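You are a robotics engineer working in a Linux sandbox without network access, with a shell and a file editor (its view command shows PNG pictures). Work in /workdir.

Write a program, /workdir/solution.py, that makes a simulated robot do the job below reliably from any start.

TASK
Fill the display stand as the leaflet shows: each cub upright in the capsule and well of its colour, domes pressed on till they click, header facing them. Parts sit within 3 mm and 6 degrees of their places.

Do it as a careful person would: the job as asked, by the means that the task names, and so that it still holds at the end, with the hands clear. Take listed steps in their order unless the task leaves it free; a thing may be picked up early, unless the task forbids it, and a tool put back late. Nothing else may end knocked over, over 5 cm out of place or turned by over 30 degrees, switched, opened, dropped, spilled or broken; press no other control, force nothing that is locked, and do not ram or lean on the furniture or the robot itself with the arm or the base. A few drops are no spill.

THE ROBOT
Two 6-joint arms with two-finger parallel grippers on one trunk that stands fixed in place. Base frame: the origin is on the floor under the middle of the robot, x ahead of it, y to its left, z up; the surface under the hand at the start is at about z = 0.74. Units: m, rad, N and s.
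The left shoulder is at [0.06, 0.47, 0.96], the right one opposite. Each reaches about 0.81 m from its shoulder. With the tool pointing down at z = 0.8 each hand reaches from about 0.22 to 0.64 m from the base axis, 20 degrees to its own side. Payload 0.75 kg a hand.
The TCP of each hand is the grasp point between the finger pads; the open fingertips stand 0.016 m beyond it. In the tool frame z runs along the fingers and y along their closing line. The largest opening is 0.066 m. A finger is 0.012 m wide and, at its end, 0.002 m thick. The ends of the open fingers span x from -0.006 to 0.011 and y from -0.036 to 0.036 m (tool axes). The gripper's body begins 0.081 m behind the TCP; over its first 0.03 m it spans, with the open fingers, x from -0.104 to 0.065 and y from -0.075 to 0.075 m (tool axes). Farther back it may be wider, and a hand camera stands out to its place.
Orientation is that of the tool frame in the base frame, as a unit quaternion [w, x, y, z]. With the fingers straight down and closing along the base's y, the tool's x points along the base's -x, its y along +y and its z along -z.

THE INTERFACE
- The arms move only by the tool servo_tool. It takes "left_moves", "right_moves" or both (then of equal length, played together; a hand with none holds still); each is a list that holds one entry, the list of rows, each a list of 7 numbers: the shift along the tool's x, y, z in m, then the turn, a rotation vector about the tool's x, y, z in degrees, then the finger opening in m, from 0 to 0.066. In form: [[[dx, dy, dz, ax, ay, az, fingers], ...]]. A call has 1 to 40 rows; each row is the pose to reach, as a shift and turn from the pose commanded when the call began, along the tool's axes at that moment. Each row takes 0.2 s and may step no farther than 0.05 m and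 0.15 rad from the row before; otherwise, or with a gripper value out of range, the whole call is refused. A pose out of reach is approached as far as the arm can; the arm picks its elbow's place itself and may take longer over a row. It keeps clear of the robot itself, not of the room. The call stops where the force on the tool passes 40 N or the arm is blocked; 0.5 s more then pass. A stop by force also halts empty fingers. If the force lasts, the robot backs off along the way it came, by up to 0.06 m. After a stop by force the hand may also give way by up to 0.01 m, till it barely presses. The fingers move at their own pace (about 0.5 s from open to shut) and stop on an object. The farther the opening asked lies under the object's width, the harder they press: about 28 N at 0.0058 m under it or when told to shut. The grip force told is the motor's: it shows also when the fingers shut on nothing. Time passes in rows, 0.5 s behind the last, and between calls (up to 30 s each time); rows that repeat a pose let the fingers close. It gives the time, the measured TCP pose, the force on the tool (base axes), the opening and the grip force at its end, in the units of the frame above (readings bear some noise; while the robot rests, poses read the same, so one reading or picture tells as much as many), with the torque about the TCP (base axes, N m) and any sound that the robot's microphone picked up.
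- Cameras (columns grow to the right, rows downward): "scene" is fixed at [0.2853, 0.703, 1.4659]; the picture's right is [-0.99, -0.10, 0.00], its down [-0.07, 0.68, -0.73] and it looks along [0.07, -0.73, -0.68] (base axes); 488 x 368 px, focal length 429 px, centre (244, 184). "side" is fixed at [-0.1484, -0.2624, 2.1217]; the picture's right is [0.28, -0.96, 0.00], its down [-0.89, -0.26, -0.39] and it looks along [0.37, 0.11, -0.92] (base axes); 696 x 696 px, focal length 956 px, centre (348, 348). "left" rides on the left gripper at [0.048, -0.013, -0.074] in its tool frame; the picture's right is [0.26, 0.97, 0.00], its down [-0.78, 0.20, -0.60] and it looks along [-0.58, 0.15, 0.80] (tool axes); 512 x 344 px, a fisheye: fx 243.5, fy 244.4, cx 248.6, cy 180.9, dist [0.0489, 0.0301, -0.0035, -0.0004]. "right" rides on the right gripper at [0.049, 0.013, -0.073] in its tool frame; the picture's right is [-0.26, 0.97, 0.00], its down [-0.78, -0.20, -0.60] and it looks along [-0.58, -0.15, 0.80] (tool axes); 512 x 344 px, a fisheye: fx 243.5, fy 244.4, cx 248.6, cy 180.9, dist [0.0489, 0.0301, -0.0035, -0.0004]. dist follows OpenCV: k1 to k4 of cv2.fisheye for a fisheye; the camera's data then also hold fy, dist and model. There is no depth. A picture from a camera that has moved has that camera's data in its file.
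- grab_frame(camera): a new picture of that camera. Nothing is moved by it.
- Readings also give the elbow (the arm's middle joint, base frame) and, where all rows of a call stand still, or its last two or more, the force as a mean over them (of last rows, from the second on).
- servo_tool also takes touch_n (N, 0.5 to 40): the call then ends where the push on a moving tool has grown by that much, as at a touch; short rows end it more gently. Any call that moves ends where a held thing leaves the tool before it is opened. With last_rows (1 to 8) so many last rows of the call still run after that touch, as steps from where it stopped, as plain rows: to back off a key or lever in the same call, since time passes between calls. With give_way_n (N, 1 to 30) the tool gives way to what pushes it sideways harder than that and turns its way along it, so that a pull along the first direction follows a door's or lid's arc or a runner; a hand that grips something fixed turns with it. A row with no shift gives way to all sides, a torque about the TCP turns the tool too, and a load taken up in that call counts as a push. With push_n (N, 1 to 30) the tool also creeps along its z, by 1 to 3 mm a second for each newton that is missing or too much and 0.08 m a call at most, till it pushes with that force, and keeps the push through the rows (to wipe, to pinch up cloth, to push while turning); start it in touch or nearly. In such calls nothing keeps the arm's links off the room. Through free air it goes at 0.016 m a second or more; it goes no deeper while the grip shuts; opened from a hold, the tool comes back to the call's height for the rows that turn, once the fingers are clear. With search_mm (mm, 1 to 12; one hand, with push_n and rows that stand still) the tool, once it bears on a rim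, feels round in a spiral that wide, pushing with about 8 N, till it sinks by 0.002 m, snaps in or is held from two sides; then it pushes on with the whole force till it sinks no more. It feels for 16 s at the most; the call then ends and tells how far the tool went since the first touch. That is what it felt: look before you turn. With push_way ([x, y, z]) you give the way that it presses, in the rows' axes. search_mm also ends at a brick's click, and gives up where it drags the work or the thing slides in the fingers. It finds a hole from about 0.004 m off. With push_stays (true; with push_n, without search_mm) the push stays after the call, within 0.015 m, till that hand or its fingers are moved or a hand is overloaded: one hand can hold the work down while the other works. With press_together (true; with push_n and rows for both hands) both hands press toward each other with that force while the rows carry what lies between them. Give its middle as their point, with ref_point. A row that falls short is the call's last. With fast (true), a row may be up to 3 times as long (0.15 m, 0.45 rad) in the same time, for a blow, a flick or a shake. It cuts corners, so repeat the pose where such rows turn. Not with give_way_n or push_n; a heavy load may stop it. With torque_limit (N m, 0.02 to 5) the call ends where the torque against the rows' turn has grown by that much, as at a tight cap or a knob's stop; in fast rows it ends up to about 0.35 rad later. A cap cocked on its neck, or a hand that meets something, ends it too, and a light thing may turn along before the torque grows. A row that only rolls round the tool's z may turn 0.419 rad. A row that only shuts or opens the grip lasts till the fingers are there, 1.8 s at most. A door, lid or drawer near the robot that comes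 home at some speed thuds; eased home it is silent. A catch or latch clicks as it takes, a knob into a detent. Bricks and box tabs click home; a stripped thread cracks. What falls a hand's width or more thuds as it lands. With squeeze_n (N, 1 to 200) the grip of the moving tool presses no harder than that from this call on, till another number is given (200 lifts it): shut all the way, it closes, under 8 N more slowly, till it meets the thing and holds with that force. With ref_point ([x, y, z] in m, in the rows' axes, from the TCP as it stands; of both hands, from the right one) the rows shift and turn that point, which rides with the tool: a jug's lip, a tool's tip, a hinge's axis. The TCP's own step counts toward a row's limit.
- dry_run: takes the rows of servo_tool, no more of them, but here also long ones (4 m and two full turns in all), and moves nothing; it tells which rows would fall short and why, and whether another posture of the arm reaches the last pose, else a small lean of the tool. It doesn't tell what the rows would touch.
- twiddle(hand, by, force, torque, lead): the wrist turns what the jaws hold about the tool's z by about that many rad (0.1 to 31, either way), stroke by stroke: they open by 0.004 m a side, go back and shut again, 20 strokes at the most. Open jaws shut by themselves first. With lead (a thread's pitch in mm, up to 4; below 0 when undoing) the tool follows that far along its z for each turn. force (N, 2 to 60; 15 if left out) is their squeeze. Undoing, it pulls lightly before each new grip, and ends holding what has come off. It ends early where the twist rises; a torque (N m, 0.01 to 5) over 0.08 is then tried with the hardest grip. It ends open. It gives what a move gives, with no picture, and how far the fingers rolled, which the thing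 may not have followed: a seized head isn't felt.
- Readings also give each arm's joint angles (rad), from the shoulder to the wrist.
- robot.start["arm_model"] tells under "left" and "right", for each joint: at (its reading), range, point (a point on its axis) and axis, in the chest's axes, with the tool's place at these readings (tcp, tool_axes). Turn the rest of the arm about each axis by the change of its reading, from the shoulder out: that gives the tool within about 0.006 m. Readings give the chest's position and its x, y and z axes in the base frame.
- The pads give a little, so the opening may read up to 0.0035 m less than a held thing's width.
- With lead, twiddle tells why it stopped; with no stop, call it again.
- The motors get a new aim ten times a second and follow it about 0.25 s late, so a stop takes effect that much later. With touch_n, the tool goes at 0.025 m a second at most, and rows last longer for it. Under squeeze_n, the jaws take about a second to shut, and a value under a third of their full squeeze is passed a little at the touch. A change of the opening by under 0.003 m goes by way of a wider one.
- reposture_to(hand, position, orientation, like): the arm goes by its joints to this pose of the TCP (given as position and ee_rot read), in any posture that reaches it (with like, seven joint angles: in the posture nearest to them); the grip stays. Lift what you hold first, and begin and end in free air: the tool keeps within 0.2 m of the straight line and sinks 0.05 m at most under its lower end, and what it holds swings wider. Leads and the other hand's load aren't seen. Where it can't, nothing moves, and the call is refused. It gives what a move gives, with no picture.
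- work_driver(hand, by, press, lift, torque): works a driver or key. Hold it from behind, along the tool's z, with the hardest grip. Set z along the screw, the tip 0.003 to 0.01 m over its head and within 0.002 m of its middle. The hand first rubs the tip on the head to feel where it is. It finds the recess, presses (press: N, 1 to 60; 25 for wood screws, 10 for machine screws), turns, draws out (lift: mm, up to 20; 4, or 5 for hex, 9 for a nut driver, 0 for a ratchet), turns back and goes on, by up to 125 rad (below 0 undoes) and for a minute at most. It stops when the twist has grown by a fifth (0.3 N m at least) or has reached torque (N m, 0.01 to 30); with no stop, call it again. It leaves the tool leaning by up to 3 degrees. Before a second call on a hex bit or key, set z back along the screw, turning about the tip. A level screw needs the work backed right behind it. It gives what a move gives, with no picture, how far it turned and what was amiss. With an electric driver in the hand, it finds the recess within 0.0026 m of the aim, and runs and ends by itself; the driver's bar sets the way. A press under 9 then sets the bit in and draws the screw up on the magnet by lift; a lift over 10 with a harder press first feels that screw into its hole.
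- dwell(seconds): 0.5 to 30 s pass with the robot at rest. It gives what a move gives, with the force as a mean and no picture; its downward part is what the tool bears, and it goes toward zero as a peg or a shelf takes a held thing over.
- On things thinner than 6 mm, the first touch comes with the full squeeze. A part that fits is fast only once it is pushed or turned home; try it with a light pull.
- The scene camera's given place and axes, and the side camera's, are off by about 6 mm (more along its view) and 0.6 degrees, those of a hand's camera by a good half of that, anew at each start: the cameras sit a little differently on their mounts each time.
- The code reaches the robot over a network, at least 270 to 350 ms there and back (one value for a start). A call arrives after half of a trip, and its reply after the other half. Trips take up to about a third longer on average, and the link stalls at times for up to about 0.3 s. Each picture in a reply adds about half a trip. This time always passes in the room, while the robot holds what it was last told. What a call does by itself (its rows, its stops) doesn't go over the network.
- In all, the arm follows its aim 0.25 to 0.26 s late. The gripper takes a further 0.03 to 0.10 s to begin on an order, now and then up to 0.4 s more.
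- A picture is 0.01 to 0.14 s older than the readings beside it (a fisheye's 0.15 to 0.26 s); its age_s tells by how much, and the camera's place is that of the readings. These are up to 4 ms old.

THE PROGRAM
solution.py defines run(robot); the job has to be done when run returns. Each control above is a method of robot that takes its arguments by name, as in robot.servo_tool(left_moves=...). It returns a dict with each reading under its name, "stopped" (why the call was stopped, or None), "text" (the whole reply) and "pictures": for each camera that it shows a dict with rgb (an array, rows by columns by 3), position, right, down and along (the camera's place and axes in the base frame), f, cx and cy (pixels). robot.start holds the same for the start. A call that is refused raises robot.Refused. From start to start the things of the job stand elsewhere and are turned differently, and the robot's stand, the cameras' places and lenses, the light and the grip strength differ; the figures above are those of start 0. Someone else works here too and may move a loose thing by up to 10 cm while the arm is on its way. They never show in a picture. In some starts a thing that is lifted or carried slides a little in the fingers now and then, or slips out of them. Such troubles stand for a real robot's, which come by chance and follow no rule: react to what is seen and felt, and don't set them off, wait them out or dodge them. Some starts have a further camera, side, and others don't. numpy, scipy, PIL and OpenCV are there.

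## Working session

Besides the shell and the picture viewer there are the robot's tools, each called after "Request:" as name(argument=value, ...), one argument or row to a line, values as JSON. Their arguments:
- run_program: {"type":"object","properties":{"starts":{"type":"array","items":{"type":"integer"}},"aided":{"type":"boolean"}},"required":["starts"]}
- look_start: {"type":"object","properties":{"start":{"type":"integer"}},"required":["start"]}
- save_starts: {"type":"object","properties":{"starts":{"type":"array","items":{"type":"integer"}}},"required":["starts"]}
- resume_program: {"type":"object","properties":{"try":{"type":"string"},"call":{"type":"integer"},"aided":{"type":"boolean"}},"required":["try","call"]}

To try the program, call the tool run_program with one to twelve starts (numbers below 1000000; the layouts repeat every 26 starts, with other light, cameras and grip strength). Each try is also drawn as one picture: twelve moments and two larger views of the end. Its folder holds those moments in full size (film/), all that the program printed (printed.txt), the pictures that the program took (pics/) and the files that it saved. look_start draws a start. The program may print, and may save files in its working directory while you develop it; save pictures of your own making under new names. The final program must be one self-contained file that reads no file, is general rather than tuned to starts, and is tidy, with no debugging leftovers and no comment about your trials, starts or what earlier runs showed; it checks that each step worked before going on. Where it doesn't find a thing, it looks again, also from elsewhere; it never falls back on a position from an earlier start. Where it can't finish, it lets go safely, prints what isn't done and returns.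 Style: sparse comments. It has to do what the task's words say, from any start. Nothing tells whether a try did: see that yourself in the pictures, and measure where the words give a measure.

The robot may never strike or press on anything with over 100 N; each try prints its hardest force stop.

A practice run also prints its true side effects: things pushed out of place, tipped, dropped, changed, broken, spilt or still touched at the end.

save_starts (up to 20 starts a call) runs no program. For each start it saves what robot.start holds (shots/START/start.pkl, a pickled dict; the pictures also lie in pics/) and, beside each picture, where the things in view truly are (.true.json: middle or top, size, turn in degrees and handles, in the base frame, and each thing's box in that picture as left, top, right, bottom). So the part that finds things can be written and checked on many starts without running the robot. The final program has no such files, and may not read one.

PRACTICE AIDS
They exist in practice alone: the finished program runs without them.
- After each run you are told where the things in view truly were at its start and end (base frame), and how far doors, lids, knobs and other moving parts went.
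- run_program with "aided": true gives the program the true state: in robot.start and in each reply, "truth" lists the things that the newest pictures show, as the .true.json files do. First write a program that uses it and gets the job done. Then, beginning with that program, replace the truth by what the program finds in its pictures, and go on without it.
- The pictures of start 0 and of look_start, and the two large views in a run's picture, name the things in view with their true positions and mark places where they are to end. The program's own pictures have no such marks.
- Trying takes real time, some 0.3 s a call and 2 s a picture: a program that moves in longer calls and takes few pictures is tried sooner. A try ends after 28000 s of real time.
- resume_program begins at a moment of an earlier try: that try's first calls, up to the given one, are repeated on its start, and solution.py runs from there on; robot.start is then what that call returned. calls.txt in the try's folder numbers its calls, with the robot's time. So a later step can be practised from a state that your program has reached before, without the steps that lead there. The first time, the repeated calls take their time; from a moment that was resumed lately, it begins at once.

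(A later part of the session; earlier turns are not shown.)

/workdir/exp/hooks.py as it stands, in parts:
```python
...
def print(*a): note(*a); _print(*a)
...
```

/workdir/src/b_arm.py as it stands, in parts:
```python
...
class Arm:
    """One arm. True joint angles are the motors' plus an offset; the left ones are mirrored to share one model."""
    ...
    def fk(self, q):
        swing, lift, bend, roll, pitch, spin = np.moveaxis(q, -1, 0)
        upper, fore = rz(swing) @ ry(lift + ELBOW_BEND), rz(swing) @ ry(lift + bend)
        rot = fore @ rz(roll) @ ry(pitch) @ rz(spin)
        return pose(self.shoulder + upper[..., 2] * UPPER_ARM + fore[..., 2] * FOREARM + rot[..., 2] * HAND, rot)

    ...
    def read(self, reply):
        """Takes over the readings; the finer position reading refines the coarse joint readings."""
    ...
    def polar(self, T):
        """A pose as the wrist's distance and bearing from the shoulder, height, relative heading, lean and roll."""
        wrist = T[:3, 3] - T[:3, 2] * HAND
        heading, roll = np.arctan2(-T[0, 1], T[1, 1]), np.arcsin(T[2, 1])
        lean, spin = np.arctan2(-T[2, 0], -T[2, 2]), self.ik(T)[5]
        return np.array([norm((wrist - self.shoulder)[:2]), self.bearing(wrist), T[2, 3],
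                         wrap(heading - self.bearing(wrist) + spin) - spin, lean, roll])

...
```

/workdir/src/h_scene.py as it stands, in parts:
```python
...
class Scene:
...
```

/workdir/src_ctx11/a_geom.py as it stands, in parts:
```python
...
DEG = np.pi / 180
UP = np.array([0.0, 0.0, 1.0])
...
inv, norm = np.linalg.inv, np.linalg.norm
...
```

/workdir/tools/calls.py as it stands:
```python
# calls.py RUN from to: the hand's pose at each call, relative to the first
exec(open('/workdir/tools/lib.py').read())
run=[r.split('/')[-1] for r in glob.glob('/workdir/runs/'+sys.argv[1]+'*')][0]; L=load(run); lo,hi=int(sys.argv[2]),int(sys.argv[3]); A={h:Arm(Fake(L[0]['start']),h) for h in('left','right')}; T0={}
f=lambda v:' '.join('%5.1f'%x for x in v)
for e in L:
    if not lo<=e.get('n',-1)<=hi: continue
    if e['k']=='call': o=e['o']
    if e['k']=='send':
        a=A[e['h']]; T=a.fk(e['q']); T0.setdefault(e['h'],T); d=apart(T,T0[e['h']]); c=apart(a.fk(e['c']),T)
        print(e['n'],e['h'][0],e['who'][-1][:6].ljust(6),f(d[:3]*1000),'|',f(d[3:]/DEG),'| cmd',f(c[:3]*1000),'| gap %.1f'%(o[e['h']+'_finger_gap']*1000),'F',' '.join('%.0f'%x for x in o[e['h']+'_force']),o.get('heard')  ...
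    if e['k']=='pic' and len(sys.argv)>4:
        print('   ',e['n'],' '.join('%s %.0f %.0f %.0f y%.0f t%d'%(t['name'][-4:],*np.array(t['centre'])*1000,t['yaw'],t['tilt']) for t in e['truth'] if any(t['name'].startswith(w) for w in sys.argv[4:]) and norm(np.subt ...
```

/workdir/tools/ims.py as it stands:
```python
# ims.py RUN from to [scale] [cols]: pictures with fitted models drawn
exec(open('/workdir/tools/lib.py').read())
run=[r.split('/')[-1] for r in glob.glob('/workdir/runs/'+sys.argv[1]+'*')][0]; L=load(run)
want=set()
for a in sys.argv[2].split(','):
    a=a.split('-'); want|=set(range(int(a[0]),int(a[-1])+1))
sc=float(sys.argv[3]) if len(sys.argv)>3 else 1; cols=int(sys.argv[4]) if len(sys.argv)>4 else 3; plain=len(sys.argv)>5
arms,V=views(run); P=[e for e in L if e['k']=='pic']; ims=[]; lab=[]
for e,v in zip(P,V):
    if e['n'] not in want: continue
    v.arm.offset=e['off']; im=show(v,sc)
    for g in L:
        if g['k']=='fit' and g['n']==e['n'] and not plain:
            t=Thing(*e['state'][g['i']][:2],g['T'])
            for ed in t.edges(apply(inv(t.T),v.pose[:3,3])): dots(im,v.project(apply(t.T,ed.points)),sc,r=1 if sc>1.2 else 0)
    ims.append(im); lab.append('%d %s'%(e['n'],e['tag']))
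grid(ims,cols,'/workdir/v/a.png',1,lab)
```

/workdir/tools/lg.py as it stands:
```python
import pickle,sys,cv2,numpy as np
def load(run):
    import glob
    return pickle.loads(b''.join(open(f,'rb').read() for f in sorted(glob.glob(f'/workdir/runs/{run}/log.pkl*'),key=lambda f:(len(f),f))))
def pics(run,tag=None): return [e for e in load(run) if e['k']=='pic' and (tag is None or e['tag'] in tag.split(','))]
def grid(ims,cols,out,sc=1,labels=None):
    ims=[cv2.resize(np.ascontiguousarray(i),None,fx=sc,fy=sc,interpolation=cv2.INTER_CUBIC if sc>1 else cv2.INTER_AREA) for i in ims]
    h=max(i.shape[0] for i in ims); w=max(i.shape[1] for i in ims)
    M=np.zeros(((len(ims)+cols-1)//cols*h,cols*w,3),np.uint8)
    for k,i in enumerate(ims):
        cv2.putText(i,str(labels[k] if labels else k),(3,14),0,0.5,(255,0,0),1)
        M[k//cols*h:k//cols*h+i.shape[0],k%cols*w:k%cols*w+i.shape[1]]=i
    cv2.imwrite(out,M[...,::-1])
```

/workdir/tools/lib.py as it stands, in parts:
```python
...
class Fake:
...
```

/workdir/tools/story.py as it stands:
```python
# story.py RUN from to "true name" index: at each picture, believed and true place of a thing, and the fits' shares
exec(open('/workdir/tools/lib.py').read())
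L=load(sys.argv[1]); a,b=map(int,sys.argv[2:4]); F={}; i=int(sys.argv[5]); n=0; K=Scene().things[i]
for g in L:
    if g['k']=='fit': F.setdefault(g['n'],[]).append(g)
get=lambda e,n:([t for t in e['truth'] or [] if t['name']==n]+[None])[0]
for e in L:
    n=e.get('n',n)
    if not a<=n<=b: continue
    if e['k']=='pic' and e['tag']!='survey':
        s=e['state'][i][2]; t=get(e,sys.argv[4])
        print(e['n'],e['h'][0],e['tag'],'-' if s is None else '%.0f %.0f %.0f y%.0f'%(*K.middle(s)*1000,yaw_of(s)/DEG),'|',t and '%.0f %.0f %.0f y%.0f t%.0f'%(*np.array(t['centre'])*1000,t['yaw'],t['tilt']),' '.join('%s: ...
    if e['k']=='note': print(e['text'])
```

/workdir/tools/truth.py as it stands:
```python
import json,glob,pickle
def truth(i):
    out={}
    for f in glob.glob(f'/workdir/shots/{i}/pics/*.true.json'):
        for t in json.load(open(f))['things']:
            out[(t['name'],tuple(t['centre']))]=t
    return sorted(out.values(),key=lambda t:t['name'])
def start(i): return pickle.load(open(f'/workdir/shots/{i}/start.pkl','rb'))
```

```bash
cd /workdir && export OMP_NUM_THREADS=1 && python3 tools/lowers.py cub '04[01]*' | head -40; python3 tools/calls.py 041_start65 409 428 "blue" | cut -c1-150;  python3 tools/calls.py 041_start65 256 272 "blue" | cut -c1-150; python3 tools/ims.py 041_start65 262,265,418,421 1.5 2; python3 tools/story.py 041_start65 404 428 "blue cub" 6 | cut -c1-150
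```

```text
69
40_22 352 b r gap 21 meas 3.1 z 1.0 t 2 sh 0.82 | short 4.6 drift 3.8 | true 1.4 z 0.0 t 3 -> again
40_22 359 b r gap 21 meas 3.0 z 2.3 t 5 sh 0.75 | short 5.3 drift 3.8 | true 2.8 z 0.0 t 7 -> again
40_22 366 b r gap 21 meas 2.6 z 1.5 t 2 sh 0.73 | short 4.3 drift 2.7 | true 2.2 z 0.0 t 5 -> again
40_22 373 b r gap 21 meas 3.1 z 3.2 t 6 sh 0.68 | short 6.3 drift 5.6 | true 3.6 z 1.0 t 9 -> z 31 t 5
40_22 413 b r gap 21 meas 4.2 z 6.0 t 5 sh 0.70 | short 8.9 drift 4.5 | true 6.3 z 5.0 t 7 -> again
40_64 240 b l gap 20 meas 0.5 z 4.2 t 2 sh 0.83 | short 6.2 drift 0.4 | true 1.0 z 2.0 t 2 -> again
40_69 303 b l gap 20 meas 1.7 z 4.2 t 1 sh 0.78 | short 6.8 drift 2.7 | true 3.0 z 4.0 t 5 -> again
40_69 311 b l gap 20 meas 2.5 z 5.3 t 1 sh 0.75 | short 8.1 drift 3.9 | true 3.2 z 4.0 t 6 -> again
40_69 325 b l gap 20 meas 1.5 z 3.0 t 2 sh 0.69 | short 6.1 drift 2.6 | true 2.0 z 1.0 t 8 -> z 1 t 16
40_69 365 b r gap 19 meas 0.4 z 3.1 t 7 sh 0.73 | short 4.7 drift 3.3 | true 2.2 z 1.0 t 12 -> z 1 t 10
41_52 274 b r gap 20 meas 2.1 z 3.9 t 2 sh 0.60 | short 5.3 drift 1.8 | true 1.0 z 3.0 t 3 -> z 0 t 0
41_65 209 p l gap 21 meas 2.8 z 4.6 t 2 sh 0.76 | short 8.6 drift 2.7 | true 2.8 z 4.0 t 5 -> again
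41_65 249 b l gap 20 meas 2.6 z 4.1 t 0 sh 0.76 | short 6.3 drift 2.7 | true 3.2 z 3.0 t 4 -> again
41_65 257 b l gap 20 meas 3.1 z 3.8 t 1 sh 0.75 | short 6.1 drift 3.5 | true 2.8 z 1.0 t 4 -> again
41_65 264 b l gap 20 meas 1.7 z 3.7 t 1 sh 0.77 | short 6.7 drift 1.9 | true 3.6 z 2.0 t 5 -> z 1 t 30
41_65 420 b l gap 20 meas 1.8 z 3.7 t 1 sh 0.79 | short 6.3 drift 2.2 | true 2.8 z 3.0 t 4 -> z 1 t 26
41_65 562 b l gap 20 meas 1.9 z 2.8 t 4 sh 0.75 | short 5.1 drift 3.1 | true 2.0 z 1.0 t 8 -> z 1 t 20
41_68 203 p l gap 20 meas 1.1 z 2.1 t 1 sh 0.78 | short 5.3 drift 1.9 | true 1.4 z 2.0 t 0 -> z 0 t 0
41_74 256 p r gap 20 meas 3.0 z 1.5 t 3 sh 0.66 | short 4.5 drift 1.2 | true 1.0 z 1.0 t 1 -> again
410 l follow   0.0   0.0   0.0 |   0.0   0.0   0.0 | cmd  -2.2  -0.8  -0.4 | gap 19.6 F 0 0 1  
    411  cub 490 0 816 y176 t0
    412  cub 490 0 816 y176 t0
413 l glide   -2.6  -1.2 -19.4 |   4.2  -0.2  -0.1 | cmd   2.0   5.1  -6.1 | gap 19.6 F -1 -0 4  
    414  cup 488 -3 765 y121 t0  cub 487 0 796 y176 t5
415 l glide   -1.5  -1.7 -34.6 |   4.2  -1.1  -0.2 | cmd   2.5   4.3  -1.6 | gap 19.6 F -8 10 4  
416 l glide   -0.8  -2.9 -27.8 |   3.7  -1.4   0.0 | cmd   2.2   5.1  -6.1 | gap 19.6 F 2 -3 3  
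417 l glide   -0.7  -2.6 -29.4 |   3.9  -1.6   0.1 | cmd   2.0   4.9  -5.2 | gap 19.5 F -0 1 4  
    418  cup 488 -3 765 y121 t0  cub 489 -1 786 y177 t4
419 l nudge    1.0  -3.0 -37.6 |   3.7  -2.1   0.2 | cmd   0.4   5.3 -10.9 | gap 19.5 F -5 8 8  
420 l unload   1.2  -2.9 -37.0 |   3.8  -2.2   0.2 | cmd   1.6  -0.9   7.3 | gap 19.5 F -1 1 -2  
    421  cup 489 -3 765 y119 t0  cub 491 -1 779 y177 t4
422 l grip     1.3  -3.0 -36.6 |   3.8  -2.2   0.2 | cmd   1.5  -0.8   6.9 | gap 20.0 F -1 0 -1  
423 l grip     1.4  -3.1 -36.5 |   3.7  -2.2   0.2 | cmd   1.4  -0.7   6.8 | gap 25.5 F -0 2 -2  
424 l steer    1.4  -3.4 -27.7 |   4.5  -1.6   0.3 | cmd   2.3  -3.6  15.4 | gap 25.5 F -1 1 -4  
425 l grip     1.7  -4.6 -24.5 |   4.1  -1.6   0.5 | cmd   2.0  -2.4  12.2 | gap 39.6 F -3 5 -4  
426 l steer    2.6  -5.6  -7.6 |   4.0  -1.8   0.2 | cmd   2.5   1.2  13.0 | gap 39.6 F 8 -15 -4  
427 l steer    2.3  -4.0  10.1 |   3.9  -1.8   0.4 | cmd   2.9   0.3  16.1 | gap 39.6 F 6 -11 -4  
    428 
256 l nudge    0.0   0.0   0.0 |   0.0   0.0   0.0 | cmd  -0.7   5.8 -12.4 | gap 20.4 F -4 5 8  
257 l unload   0.3  -0.4   0.2 |  -0.1  -0.3   0.1 | cmd   0.8  -0.9   6.2 | gap 20.4 F 1 -2 0  
    258  cup 490 -4 766 y127 t4  cub 492 -2 778 y177 t4
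259 l steer    0.0   0.5   3.5 |   0.5   0.0   0.2 | cmd   2.2  -4.1  13.2 | gap 20.4 F -3 4 -3  
260 l glide   -2.8   2.1   4.8 |  -0.5   0.2  -0.0 | cmd   2.1   4.1  -4.9 | gap 20.4 F -1 0 4  
261 l glide   -2.0   1.8   5.4 |  -0.8   0.3  -0.3 | cmd   1.4   4.5  -5.9 | gap 20.4 F 1 -2 3  
    262  cup 489 -3 765 y128 t0  cub 490 -1 784 y176 t3
263 l nudge   -0.9   1.2  -0.5 |  -1.0  -0.1  -0.3 | cmd   0.3   5.1 -12.0 | gap 20.4 F -7 10 8  
264 l unload  -0.6   1.0  -0.0 |  -1.1  -0.2  -0.2 | cmd   1.0  -1.0   6.6 | gap 20.4 F -4 5 -1  
    265  cup 489 -3 766 y127 t1  cub 492 -1 779 y177 t5
266 l grip    -0.3   0.8   0.4 |  -1.2  -0.2  -0.2 | cmd   0.7  -0.8   6.2 | gap 20.8 F -5 6 0  
267 l grip    -0.1   0.4   1.0 |  -1.2  -0.3  -0.2 | cmd   0.5  -0.4   5.6 | gap 25.0 F 1 -2 -1  
268 l steer    0.9  -0.3  10.3 |  -0.7   0.2   0.2 | cmd   0.6  -4.0  15.5 | gap 25.0 F -2 2 -5  
269 l grip     1.0  -0.0  11.1 |  -0.5   0.2   0.2 | cmd   0.5  -4.4  14.7 | gap 39.9 F -2 4 -4  
270 l steer    1.9  -1.0  26.2 |  -0.6  -0.1   0.1 | cmd  -1.5  -2.2  14.7 | gap 39.9 F 8 -13 -6  
271 l steer    0.8   0.1  48.2 |  -1.0  -0.1   0.5 | cmd  -0.4  -2.2  14.8 | gap 39.9 F 7 -10 -6  
    272 
407 l pick 394 -89 809 y100 | 391 -88 803 y100 t1 cub:0.89
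411 l see_both 493 -1 824 y177 | 490 0 816 y176 t0 cub:0.69 cub:0.73 sta:0.78 cup:0.41
412 l bring_over 493 -3 824 y176 | 490 0 816 y176 t0 sta:0.79
414 l see_both 491 -3 804 y176 | 487 0 796 y176 t5 cub:0.68 cub:0.69 sta:0.83 cup:0.80
418 l see_both 493 -4 791 y176 | 489 -1 786 y177 t4 cub:0.77 sta:0.82 cup:0.65
421 l see_both 495 -4 785 y177 | 491 -1 779 y177 t4 cub:0.79 sta:0.81 cup:0.58
428 l check 495 -3 786 y177 | 484 0 777 y-177 t26 sta:0.79 cup:0.78 cub:0.27
placed blue cub [0.]
the blue cub does not sit right
```

View /workdir/v/a.png

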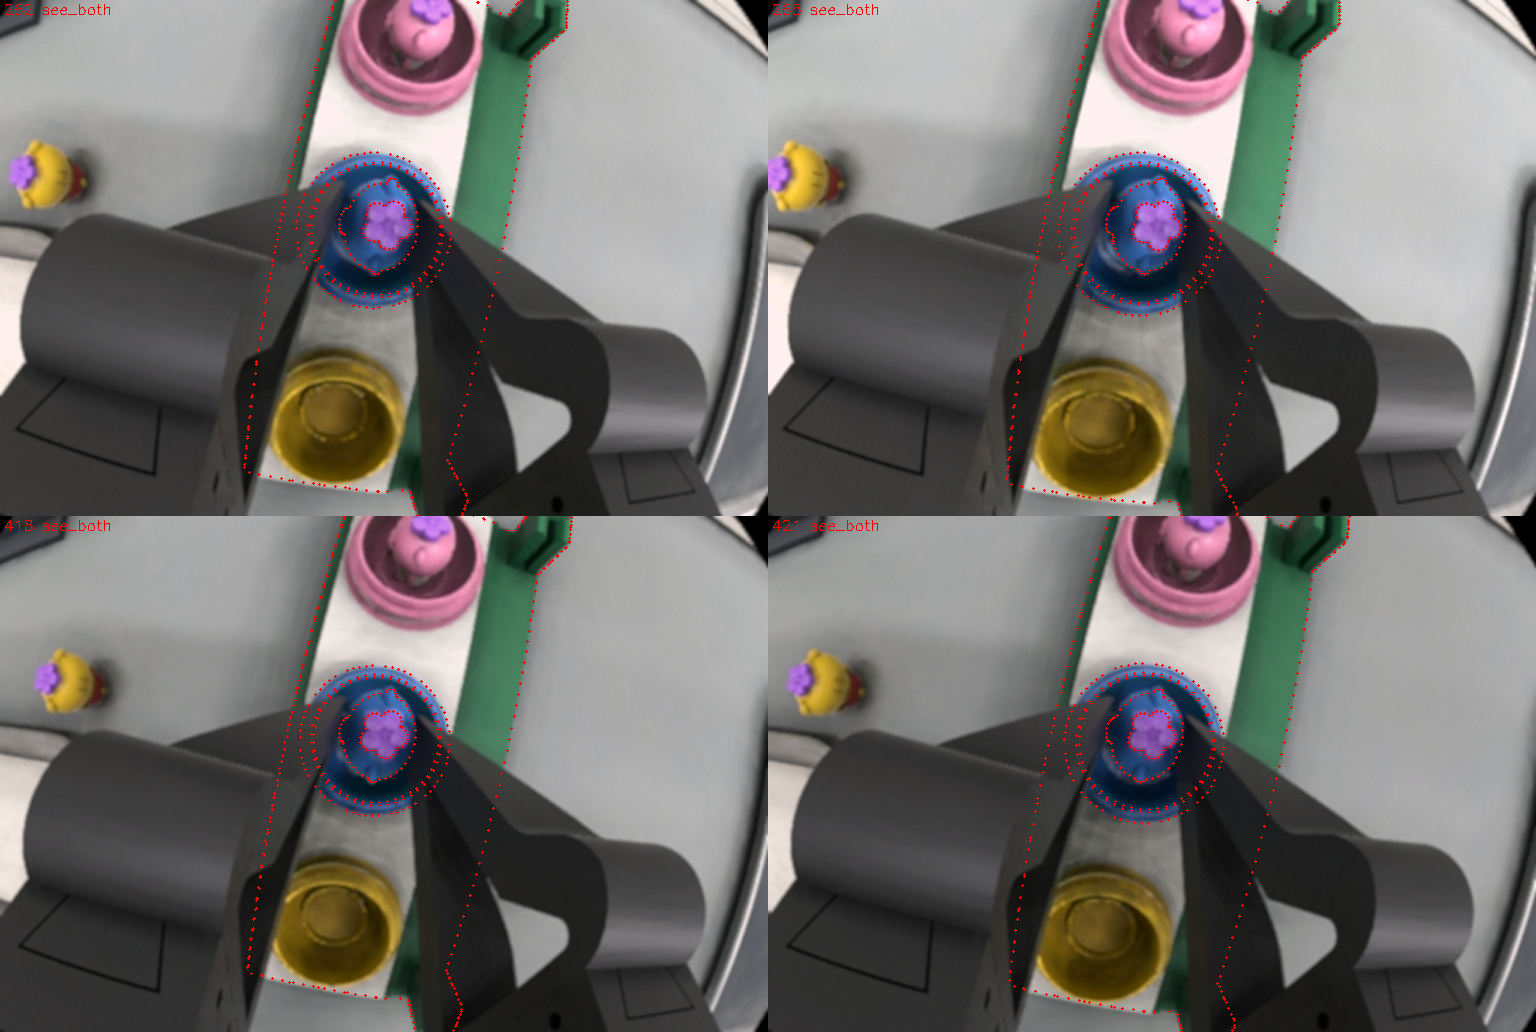

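```bash
cd /workdir && export OMP_NUM_THREADS=1 && cat > tools/tilts.py <<'EOF'
# tilts.py: per carried cub: true tilt after the pick, on arrival (before corrections), at the last line-up; change of the estimate in the hand
exec(open('/workdir/tools/lib.py').read())
S=Scene(); A={h:Arm(Fake(start(0)),h) for h in('left','right')}; R=[]
for f in sorted(glob.glob('/workdir/v/slim_0*.pkl')):
    if f[16:19] in('038','039'): continue
    L=pickle.load(open(f,'rb')); P=[e for e in L if e['k']=='pic']
    for i,e in enumerate(P):
        if e['tag']=='pick' and e.get('held') in(5,6,7):
            Q=[e]
            for q in P[i+1:]:
                if q.get('held')!=e['held']: break
                Q.append(q)
            sinks=[s['n'] for s in L if s['k']=='sink' and e['n']<s['n']<Q[-1]['n']]
            if not sinks: continue
            Q=[q for q in Q if q['n']<sinks[0]]+[[q for q in Q if q['n']>sinks[0]][0]]; name=str(S.things[e['held']]); a=A[e['h']]
            tt=[([t['tilt'] for t in q['truth'] or [] if t['name']==name]+[-1])[0] for q in Q]
            H=[a.fk(q['q']+q['off']) for q in Q]; I=[inv(h)@q['state'][e['held']][2] for h,q in zip(H,Q)]
            if tt[0]>20: continue
            z=(H[-2]@I[0])[:3,2]; y=H[-2][:3,1]; x=np.cross(y,UP); z1=(H[-2]@I[-1])[:3,2]
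            R.append((name[0],a.polar(H[0])[4]/DEG,e['g']*1000,tt[0],tt[-2],np.hypot(z@x,z@y)/DEG,np.hypot(z1@x,z1@y)/DEG,(z1-z)@x/DEG,(z1-z)@y/DEG*a.sign,f[16:-4],e['n']))
pickle.dump(R,open('/workdir/v/tilts.pkl','wb'))
for c in 'pby':
  for top in (1,0):
    r=np.array([x[1:9] for x in R if x[0]==c and (x[1]<-10)==top])
    if len(r): print(c,'top' if top else 'side',len(r),'true at pick %.1f max %.0f | at line-up %.1f max %.0f | blind err %.1f | seen err %.1f | est change pitch %.1f±%.1f roll %.1f±%.1f'%(r[:,2].mean(),r[:,2].max(),r[:,3].mean(),r[:,3].max(),np.abs(r[:,3]-r[:,4]).mean(),np.abs(r[:,3]-r[:,5]).mean(),r[:,6].mean(),r[:,6].std(),r[:,7].mean(),r[:,7].std()))
for x in R:
    if x[3]>=3 or x[4]>=4 or abs(x[4]-x[5])>2.5: print(x[0],'lean %.0f gap %.0f true %d -> %d | blind %.1f seen %.1f | dpitch %.1f droll %.1f'%x[1:9],*x[9:])
EOF
python3 tools/tilts.py
```

```text
p top 34 true at pick 0.6 max 3 | at line-up 1.6 max 5 | blind err 0.9 | seen err 0.8 | est change pitch 0.1±0.8 roll -1.0±1.1
p side 8 true at pick 0.6 max 3 | at line-up 1.1 max 2 | blind err 0.6 | seen err 0.7 | est change pitch -0.6±0.6 roll -0.1±1.4
b top 43 true at pick 0.5 max 3 | at line-up 2.7 max 5 | blind err 1.8 | seen err 1.0 | est change pitch 0.1±2.8 roll -2.1±1.5
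b side 2 true at pick 1.0 max 1 | at line-up 3.0 max 3 | blind err 1.8 | seen err 1.6 | est change pitch -1.9±0.4 roll -0.9±0.1
y top 38 true at pick 0.4 max 2 | at line-up 2.2 max 6 | blind err 1.2 | seen err 0.9 | est change pitch 0.3±0.9 roll -1.4±1.5
y side 1 true at pick 0.0 max 0 | at line-up 1.0 max 1 | blind err 0.1 | seen err 2.2 | est change pitch -0.5±0.0 roll -3.6±0.0
y lean -15 gap 20 true 0 -> 4 | blind 1.7 seen 1.5 | dpitch -1.8 droll -1.3 034_start16 246
b lean -31 gap 24 true 1 -> 4 | blind 0.1 seen 3.3 | dpitch -0.2 droll -3.4 034_start5 239
b lean -45 gap 20 true 0 -> 4 | blind 2.0 seen 3.3 | dpitch 2.8 droll -3.3 036_start17 549
b lean -30 gap 20 true 0 -> 4 | blind 0.5 seen 2.7 | dpitch 0.2 droll -2.7 036_start18 207
p lean -45 gap 25 true 0 -> 4 | blind 2.5 seen 2.1 | dpitch 1.7 droll -2.1 036_start22 203
b lean -38 gap 24 true 3 -> 2 | blind 1.1 seen 3.2 | dpitch -1.4 droll -3.7 036_start22 236
b lean -37 gap 20 true 3 -> 3 | blind 1.1 seen 4.7 | dpitch 0.6 droll -4.2 036_start22 272
b lean -29 gap 20 true 0 -> 4 | blind 2.4 seen 2.2 | dpitch 2.0 droll -2.7 036_start23 220
p lean -22 gap 20 true 3 -> 1 | blind 0.7 seen 3.1 | dpitch 2.2 droll -3.2 036_start24 308
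b lean -30 gap 20 true 1 -> 4 | blind 3.7 seen 1.9 | dpitch 2.5 droll -1.5 036_start24 344
b lean -31 gap 24 true 3 -> 3 | blind 0.5 seen 0.6 | dpitch -0.7 droll 0.8 036_start5 226
b lean -45 gap 20 true 0 -> 5 | blind 2.4 seen 3.7 | dpitch 2.8 droll -3.9 037_start17 297
p lean 15 gap 24 true 3 -> 2 | blind 1.6 seen 1.9 | dpitch -1.8 droll -1.8 037_start30 187
y lean -22 gap 20 true 0 -> 3 | blind 0.4 seen 2.4 | dpitch 0.2 droll -2.4 037_start35 340
b lean -37 gap 21 true 0 -> 3 | blind 0.5 seen 1.1 | dpitch 0.7 droll -1.1 037_start38 221
b lean -38 gap 21 true 0 -> 3 | blind 0.3 seen 4.5 | dpitch 0.8 droll -4.7 040_start22 339
b lean -39 gap 20 true 0 -> 4 | blind 1.1 seen 4.6 | dpitch 0.1 droll -4.0 040_start22 398
y lean -46 gap 25 true 0 -> 5 | blind 2.2 seen 3.4 | dpitch 1.4 droll -3.1 040_start22 462
b lean -38 gap 21 true 3 -> 1 | blind 0.4 seen 2.4 | dpitch 0.8 droll -2.2 040_start54 239
b lean -37 gap 20 true 1 -> 5 | blind 12.9 seen 2.1 | dpitch -13.7 droll -2.5 040_start69 355
b lean -19 gap 20 true 2 -> 4 | blind 8.0 seen 2.5 | dpitch 9.0 droll -2.3 040_start69 385
b lean -21 gap 20 true 0 -> 4 | blind 2.2 seen 3.8 | dpitch 1.3 droll -4.2 041_start52 264
y lean -30 gap 20 true 0 -> 6 | blind 2.3 seen 3.8 | dpitch 0.9 droll -3.7 041_start52 338
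b lean -30 gap 25 true 0 -> 3 | blind 0.3 seen 1.9 | dpitch -0.6 droll -1.6 041_start57 227
y lean -30 gap 24 true 1 -> 5 | blind 2.2 seen 3.8 | dpitch 0.2 droll -3.0 041_start57 259
p lean -38 gap 21 true 1 -> 5 | blind 2.1 seen 3.1 | dpitch 0.4 droll -3.8 041_start65 197
b lean -30 gap 20 true 0 -> 4 | blind 1.6 seen 4.4 | dpitch -2.5 droll -4.4 041_start65 237
b lean -31 gap 20 true 1 -> 4 | blind 1.0 seen 3.6 | dpitch -1.3 droll -3.7 041_start65 407
b lean -30 gap 20 true 0 -> 5 | blind 2.5 seen 4.0 | dpitch -1.9 droll -4.2 041_start65 552
y lean -45 gap 25 true 0 -> 4 | blind 0.5 seen 2.8 | dpitch 1.8 droll -2.6 041_start74 366
```

```bash
cd /workdir && wc -l src/* && cat build.sh && cat src/h_scene.py
```

```text
   111 src/a_geom.py
   264 src/b_arm.py
   121 src/c_view.py
   208 src/d_fit.py
   145 src/e_shapes.py
   144 src/f_find.py
   354 src/g_plan.py
   251 src/h_scene.py
   603 src/i_job.py
  2201 total
#!/bin/bash
# usage: build.sh [extra files appended]
cd /workdir; cat src/*.py "$@" > solution.py


# ---------------------------------------------------------------- what is where

LEAST_SCORE = {"stand": 0.45, "insert": 0.65, "card": 0.62, "cup tray": 0.5, "cub tray": 0.55, "leaflet": 0.55,
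               "cup": 0.7, "cub": 0.4, "dome": 0.7}
# The share of a thing's edges that fit when its pose is beyond doubt, and below which it isn't there.
SURE = {"stand": 0.6, "insert": 0.6, "cup": 0.6, "cub": 0.74, "dome": 0.5, "card": 0.65}
LEAST_SHARE = {"stand": 0.35, "insert": 0.4, "cup": 0.35, "cub": 0.5, "dome": 0.33, "card": 0.35}
RESTING, ASKEW = prior((10, 10, 3), (0.7, 0.7, 9)), prior((10, 10, 5), (12, 12, 12))
# How freely a part sits in the hand, in mm and degrees along the tool's axes, and the angles it may swing by.
# A dome's outline says nothing of its tilt.
IN_HAND = {"insert": ((3, 1.5, 2), (0.7, 3, 0.7), range(-8, 9, 4)), "cup": ((3, 1.5, 2), (3, 4, 3), range(-30, 31, 10)),
           "cub": ((3, 1.5, 2), (3, 4, 3), range(-30, 31, 10)), "dome": ((3, 1.5, 2), (0.1, 0.1, 0.1), [0]),
           "card": ((4, 0.2, 4), (0.1, 4, 0.1), range(-20, 21, 4))}
# Heights of the seats over the insert's underside.
SEAT = {"cup": 0.006, "cub": 0.010, "dome": 0.0245}


class Scene:
    def __init__(self):
        self.stand, self.insert, self.card, self.holder = map(Thing, ("stand", "insert", "card", "holder"))
        self.cups, cubs, domes = ([Thing(kind, colour) for colour in COLOURS] for kind in SEAT)
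        self.trays, self.leaflet = [Thing("cup tray"), Thing("cub tray")], Thing("leaflet")
        self.parts = [self.insert, *self.cups, *cubs, *domes, self.card]
        self.things = [self.stand, *self.parts, self.holder, *self.trays, self.leaflet]
        self.stand.mounted, self.edge = True, 0.17

    def place_of(self, thing):
        """Where a part belongs, in the stand's frame."""
        if thing is self.card:
            return pose((0, 0.036, 0.008))
        recess = pose((0, -0.0112, 0.008))
        return recess if thing is self.insert else shifted(recess, well(thing.colour) + SEAT[thing.kind] * UP)

    def goal_of(self, thing):
        return self.stand.T @ self.place_of(thing)

    def before(self, thing):
        """The parts that are yet to be mounted before one is due."""
        return [part for part in self.parts[:self.parts.index(thing)] if not part.mounted]

    def matching(self, kind, thing):
        return next(part for part in self.parts if (part.kind, part.colour) == (kind, thing.colour))

    def at_seat(self, thing):
        return norm((thing.middle() - self.goal_of(thing)[:3, 3])[:2]) < 0.025

    def in_cup(self, thing):
        return thing.kind == "cub" and self.at_seat(thing) and self.matching("cup", thing).mounted

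    def floor(self, point):
        """The height of the table or tray under a point."""
        inside = [room_beside(point, tray.footprint()) < 0 for tray in self.trays if tray.T is not None]
        return TABLE + 0.004 * np.any(inside)

    def free_cells(self, thing):
        """The cells that no other thing takes up and where this one has not been looked for in vain."""
        free = CELLS[..., 0] > (0.55 if thing is self.leaflet else self.edge - 0.01)
        under = [*self.trays, self.holder] + self.display * (thing.kind == "cub" and self.insert.mounted)
        for other in self.things:
            if other.T is not None and other is not thing and other not in under:
                room = 0.11 if thing is self.leaflet else 0.012
                free = free & (room_beside(CELLS, other.footprint())[..., 0] > room * (not thing.kind.endswith("tray")))
        for point in thing.absent:
            free = free & (norm(CELLS - point[:2], axis=-1) > 0.025)
        return free

    def find(self, views, things, near=None):
        """Places things by pictures, the clearest of each kind first. Those that don't show are left without a pose."""
        allowed = True if near is None else norm(CELLS - near[:2], axis=-1) < 0.18
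        for kind in LEAST_SCORE:
            wanted = [thing for thing in things if thing.kind == kind]
            chart = Chart(views, self.card if wanted and kind in CLOUDS and self.card.T is not None else None)
            for thing in wanted:
                thing.T = None
            while wanted:
                matches = [(*chart.match(thing, allowed & self.free_cells(thing)), thing) for thing in wanted]
                score, T, thing = max(matches, key=lambda match: match[0])
                wanted.remove(thing)
                if score > LEAST_SCORE[kind]:
                    thing.T = shifted(T, (self.floor(T[:3, 3]) - TABLE) * (kind in CLOUDS) * UP)
        if self.stand in things and self.stand.T is not None:
            views = sorted(views, key=lambda view: norm(view.pose[:3, 3] - self.stand.T[:3, 3]))
            views = [view for view in views if in_view(view, self.stand) > 0.7][:5]
            self.stand.T = max(turned(self.stand.T, (0, 180)),
                               key=lambda T: sum(sight(view, stand_edges, T)[1] for view in views))
        if self.card in things and self.card.T is not None:
            self.holder.T = shifted(self.card.T, -0.006 * UP)

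    def shape_of(self, things):
        """The edges of things that nothing hides, as one body in the frame of the first."""
        T = things[0].T
        solid = [thing for thing in self.things if thing.T is not None and thing.kind != "dome"]
        blocks = [np.concatenate([other.blocks() for other in solid if other is not thing] + [TRUNK]) for thing in things]

        def shape(eye):
            edges = []
            for thing, others in zip(things, blocks):
                relative = inv(T) @ thing.T
                for edge in thing.edges(apply(inv(relative), eye)):
                    edges.append(edge.only(~hidden(apply(thing.T, edge.points), apply(T, eye), others)).moved(relative))
            return joined(edges)

        return shape

    def measure(self, things, view, weights, poses=None, span=0.0, plane=LEVEL):
        """Fits things, as one body, to a picture, beginning at the likeliest of some poses of the first.
        Returns that thing's pose and the share of the edges that fit."""
        shape, poses = self.shape_of(things), [things[0].T] if poses is None else poses

        def best_of(starts):
            no_spin = [np.r_[0, 0, 0, T[:3, 2]] * 500 * (things[0].kind in ROUND) for T in starts]
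            return max((fit([view], [shape], [T], [np.vstack([weights, row])])[0][:2] for T, row in zip(starts, no_spin)),
                       key=lambda result: result[1])

        T, share = best_of((search(view, shape, poses, span, plane) if span else poses)[:1 + min(len(poses) // 6, 5)])
        if things[0].kind == "cub" and len(poses) > 20 and share < SURE["cub"]:
            # The search may take one petal of the flower for another, or the cub's back for its front.
            return best_of(T @ pose(rot=rz(np.arange(0, 360, 36) * DEG)))
        return T, share

    def guesses(self, thing, known):
        """Ever wider guesses at how a loose thing lies: poses, and how firmly to keep to them."""
        seat, at_seat = self.goal_of(thing), self.at_seat(thing)
        floor = seat[2, 3] if at_seat else self.floor(thing.middle())
        turns = [0] if known or thing.kind in ROUND else range(0, 360, 15) if thing.kind == "cub" else range(-6, 7, 3)
        if tilt_of(thing.T) < 3 * DEG:
            for lift in (0, 0.006, -0.006):
                yield turned(thing.resting(rz(yaw_of(thing.T)), floor + lift), turns), RESTING
        yield turned(thing.T, [0] if thing.kind in ROUND else (-6, 0, 6)), ASKEW
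        if thing.kind in CLOUDS and not known and at_seat:
            yield [seat @ pose(0.002 * UP, turn(tilt * DEG * way) @ rz(spin * DEG)) for tilt in (16, 32, 48)
                   for way in around(12) for spin in ((-30, 0, 30) if thing.kind == "cub" else [0])], ASKEW
        elif thing.kind in ("cup", "cub") and not known:
            spins = range(0, 360, 45) if thing.kind == "cub" else [0]
            tilts = (0, 85) if thing.kind == "cub" else (0, 25, 60, 95, 135, 180)
            yield [thing.resting(rz(yaw * DEG) @ ry(tilt * DEG) @ rz(spin * DEG), floor) for tilt in tilts
                   for yaw in range(0, 360, 20) for spin in (spins if tilt else [0])], ASKEW

    def see_loose(self, thing, view, known=False):
        """Measures a thing near where it is thought, or known, to be. False if it isn't there."""
        best = (None, LEAST_SHARE[thing.kind] - 0.05)
        for poses, weights in self.guesses(thing, known):
            if thing.kind == "dome" and weights is ASKEW and best[0] is not None:
                break
            T, share = self.measure([thing], view, weights, poses, 0.006 if known else 0.018)
            best = (T, share) if share > best[1] + 0.05 else best
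            if share > SURE[thing.kind]:
                break
        if best[0] is not None:
            thing.T = best[0]
        return best[0] is not None

    def see_card(self, view):
        """Measures the card from its front or back. False if it isn't there."""
        T, share = self.measure([self.card], view, prior((10, 10, 5), (4, 4, 8)), turned(self.card.T, (-6, 0, 6)), 0.018)
        if share > LEAST_SHARE["card"]:
            self.card.T = T
        return share > LEAST_SHARE["card"]

    @property
    def display(self):
        return [member for member in (self.stand, self.insert, *self.cups) if member.mounted]

    def move_display(self, T):
        change = T @ inv(self.stand.T)
        for thing in self.things:
            if thing.mounted:
                thing.T = change @ thing.T

    def see_display(self, view, doubt, thing=None):
        """Measures the stand and what is mounted on it, lastly the cup that a thing goes into.
        doubt is how many mm off it may be. False if it isn't there."""
        T, share = self.measure(self.display, view, prior((doubt, doubt, min(doubt, 5)), (1, 1, doubt / 2)),
                                turned(levelled(self.stand.T), np.array([-1, 0, 1]) * doubt / 8), 0.0012 * doubt)
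        if share < LEAST_SHARE["stand"]:
            return False
        if thing and thing.kind in LONG:
            # Over a long part, a camera looks along the stand and can't tell how far that way it lies.
            T = T @ pose((apply(inv(T), self.stand.T[:3, 3])[0], 0, 0))
        self.move_display(T)
        if thing and thing.kind in ("cub", "dome"):
            cup = self.matching("cup", thing)
            T, share = self.measure([cup], view, prior((0.7, 0.7, 0.4), (0.1, 0.1, 0.1)))
            if share > LEAST_SHARE["cup"]:
                self.move_display(shifted(self.stand.T, T[:3, 3] - cup.T[:3, 3]))
        return True

    def ends_fit(self, view):
        """True if the edges that run across the display fit a picture. The others would fit anywhere along it."""
        shape, weights = self.shape_of(self.display), prior((5, 5, 5), (1, 1, 2))
        T, _ = self.measure(self.display, view, weights, span=0.009)
        return fit([view], [lambda eye: [edge.only(np.abs(edge.along[:, 0]) < 0.7) for edge in shape(eye)]],
                   [T], [10 * weights], [2])[0][1] > 0.5

    def register(self, view, things):
        """Corrects a picture's place by things in it. False if they don't show."""
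        T, share = self.measure(things, view, prior((10, 10, 6), (1, 1, 2)), span=0.018)
        if share > LEAST_SHARE[things[0].kind]:
            view.correction = things[0].T @ inv(T)
        return share > LEAST_SHARE[things[0].kind]

    def see_against_display(self, thing, views, weights):
        """Measures a long part and the display together, in pictures from two sides. False if they don't show."""
        (stand, share, _), (T, own_share, _) = fit(
            views, [self.shape_of(self.display), self.shape_of([thing])], [levelled(self.stand.T), thing.T],
            [prior((5, 5, 5), (0.4, 0.4, 2)), weights])
        if share < LEAST_SHARE["stand"] or own_share < LEAST_SHARE[thing.kind]:
            return False
        self.move_display(stand)
        thing.T = T
        return True

    def error_of(self, thing, views):
        """How far a part is off its seat: mm sideways and in height, degrees of tilt and of turn. None if it isn't there."""
        thing.T = self.goal_of(thing)
        if len(views) > 1:
            self.register(views[1], self.display)
            weights = prior((4, 4, 4), (2, 2, 2))
            if thing is self.card:
                weights = prior((1, 0.2, 4), (0.7, 2, 0.1), thing.T[:3, :3])
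                stuck = [thing.T @ pose(z * UP, ry(a * DEG)) for z in np.arange(0, 0.03, 0.006) for a in (0, -3, 3, -7, 7)]
                thing.T, _ = self.measure([thing], views[1], weights, stuck, 0.0015, thing.T[:3, [0, 2]].T)
            seen = self.see_against_display(thing, views, weights)
        else:
            poses = turned(thing.T, [0] if thing.kind != "cub" else range(-45, 46, 5) if thing.mounted else range(0, 360, 10))
            thing.T, share = self.measure([thing], views[0], prior((2, 2, 1.5), (5, 5, 12)), poses, 0.003)
            seen = share > LEAST_SHARE[thing.kind]
        error = apart(thing.T, self.goal_of(thing))
        middle = 1000 * (thing.middle() - thing.middle(self.goal_of(thing)))
        return np.array([norm(middle[:2]), max(middle[2], 0), norm(error[3:5]) / DEG, error[5] / DEG]) if seen else None

    def see_held(self, arm, view):
        """Measures how a thing sits between the fingers, where it may have slid. False if it can't be made out."""
        thing, hand = arm.held, arm.tcp
        shifts, turns, slides = IN_HAND[thing.kind]
        weights = prior(shifts, turns, hand[:3, :3])
        span, plane = (0.018, hand[:3, [0, 2]].T) if thing.kind in ("card", "dome") else (0.0075, LEVEL)
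        if thing is self.card:
            thing.T = hand @ squared(thing.in_hand)
        T, share = self.measure([thing], view, weights)
        if share < SURE[thing.kind]:
            pad = pose((0.003, 0, 0.013))
            slid = [hand @ pad @ pose((0, 0, z), ry(angle * DEG)) @ inv(hand @ pad) @ thing.T
                    for z in (0, 0.004) for angle in slides]
            T, share = max((T, share), self.measure([thing], view, weights / 1.5, slid, span, plane),
                           key=lambda result: result[1] + 0.1 * (result[0] is T))
        if share > LEAST_SHARE[thing.kind]:
            thing.T, thing.in_hand = T, inv(hand) @ T
        return share > LEAST_SHARE[thing.kind]
```

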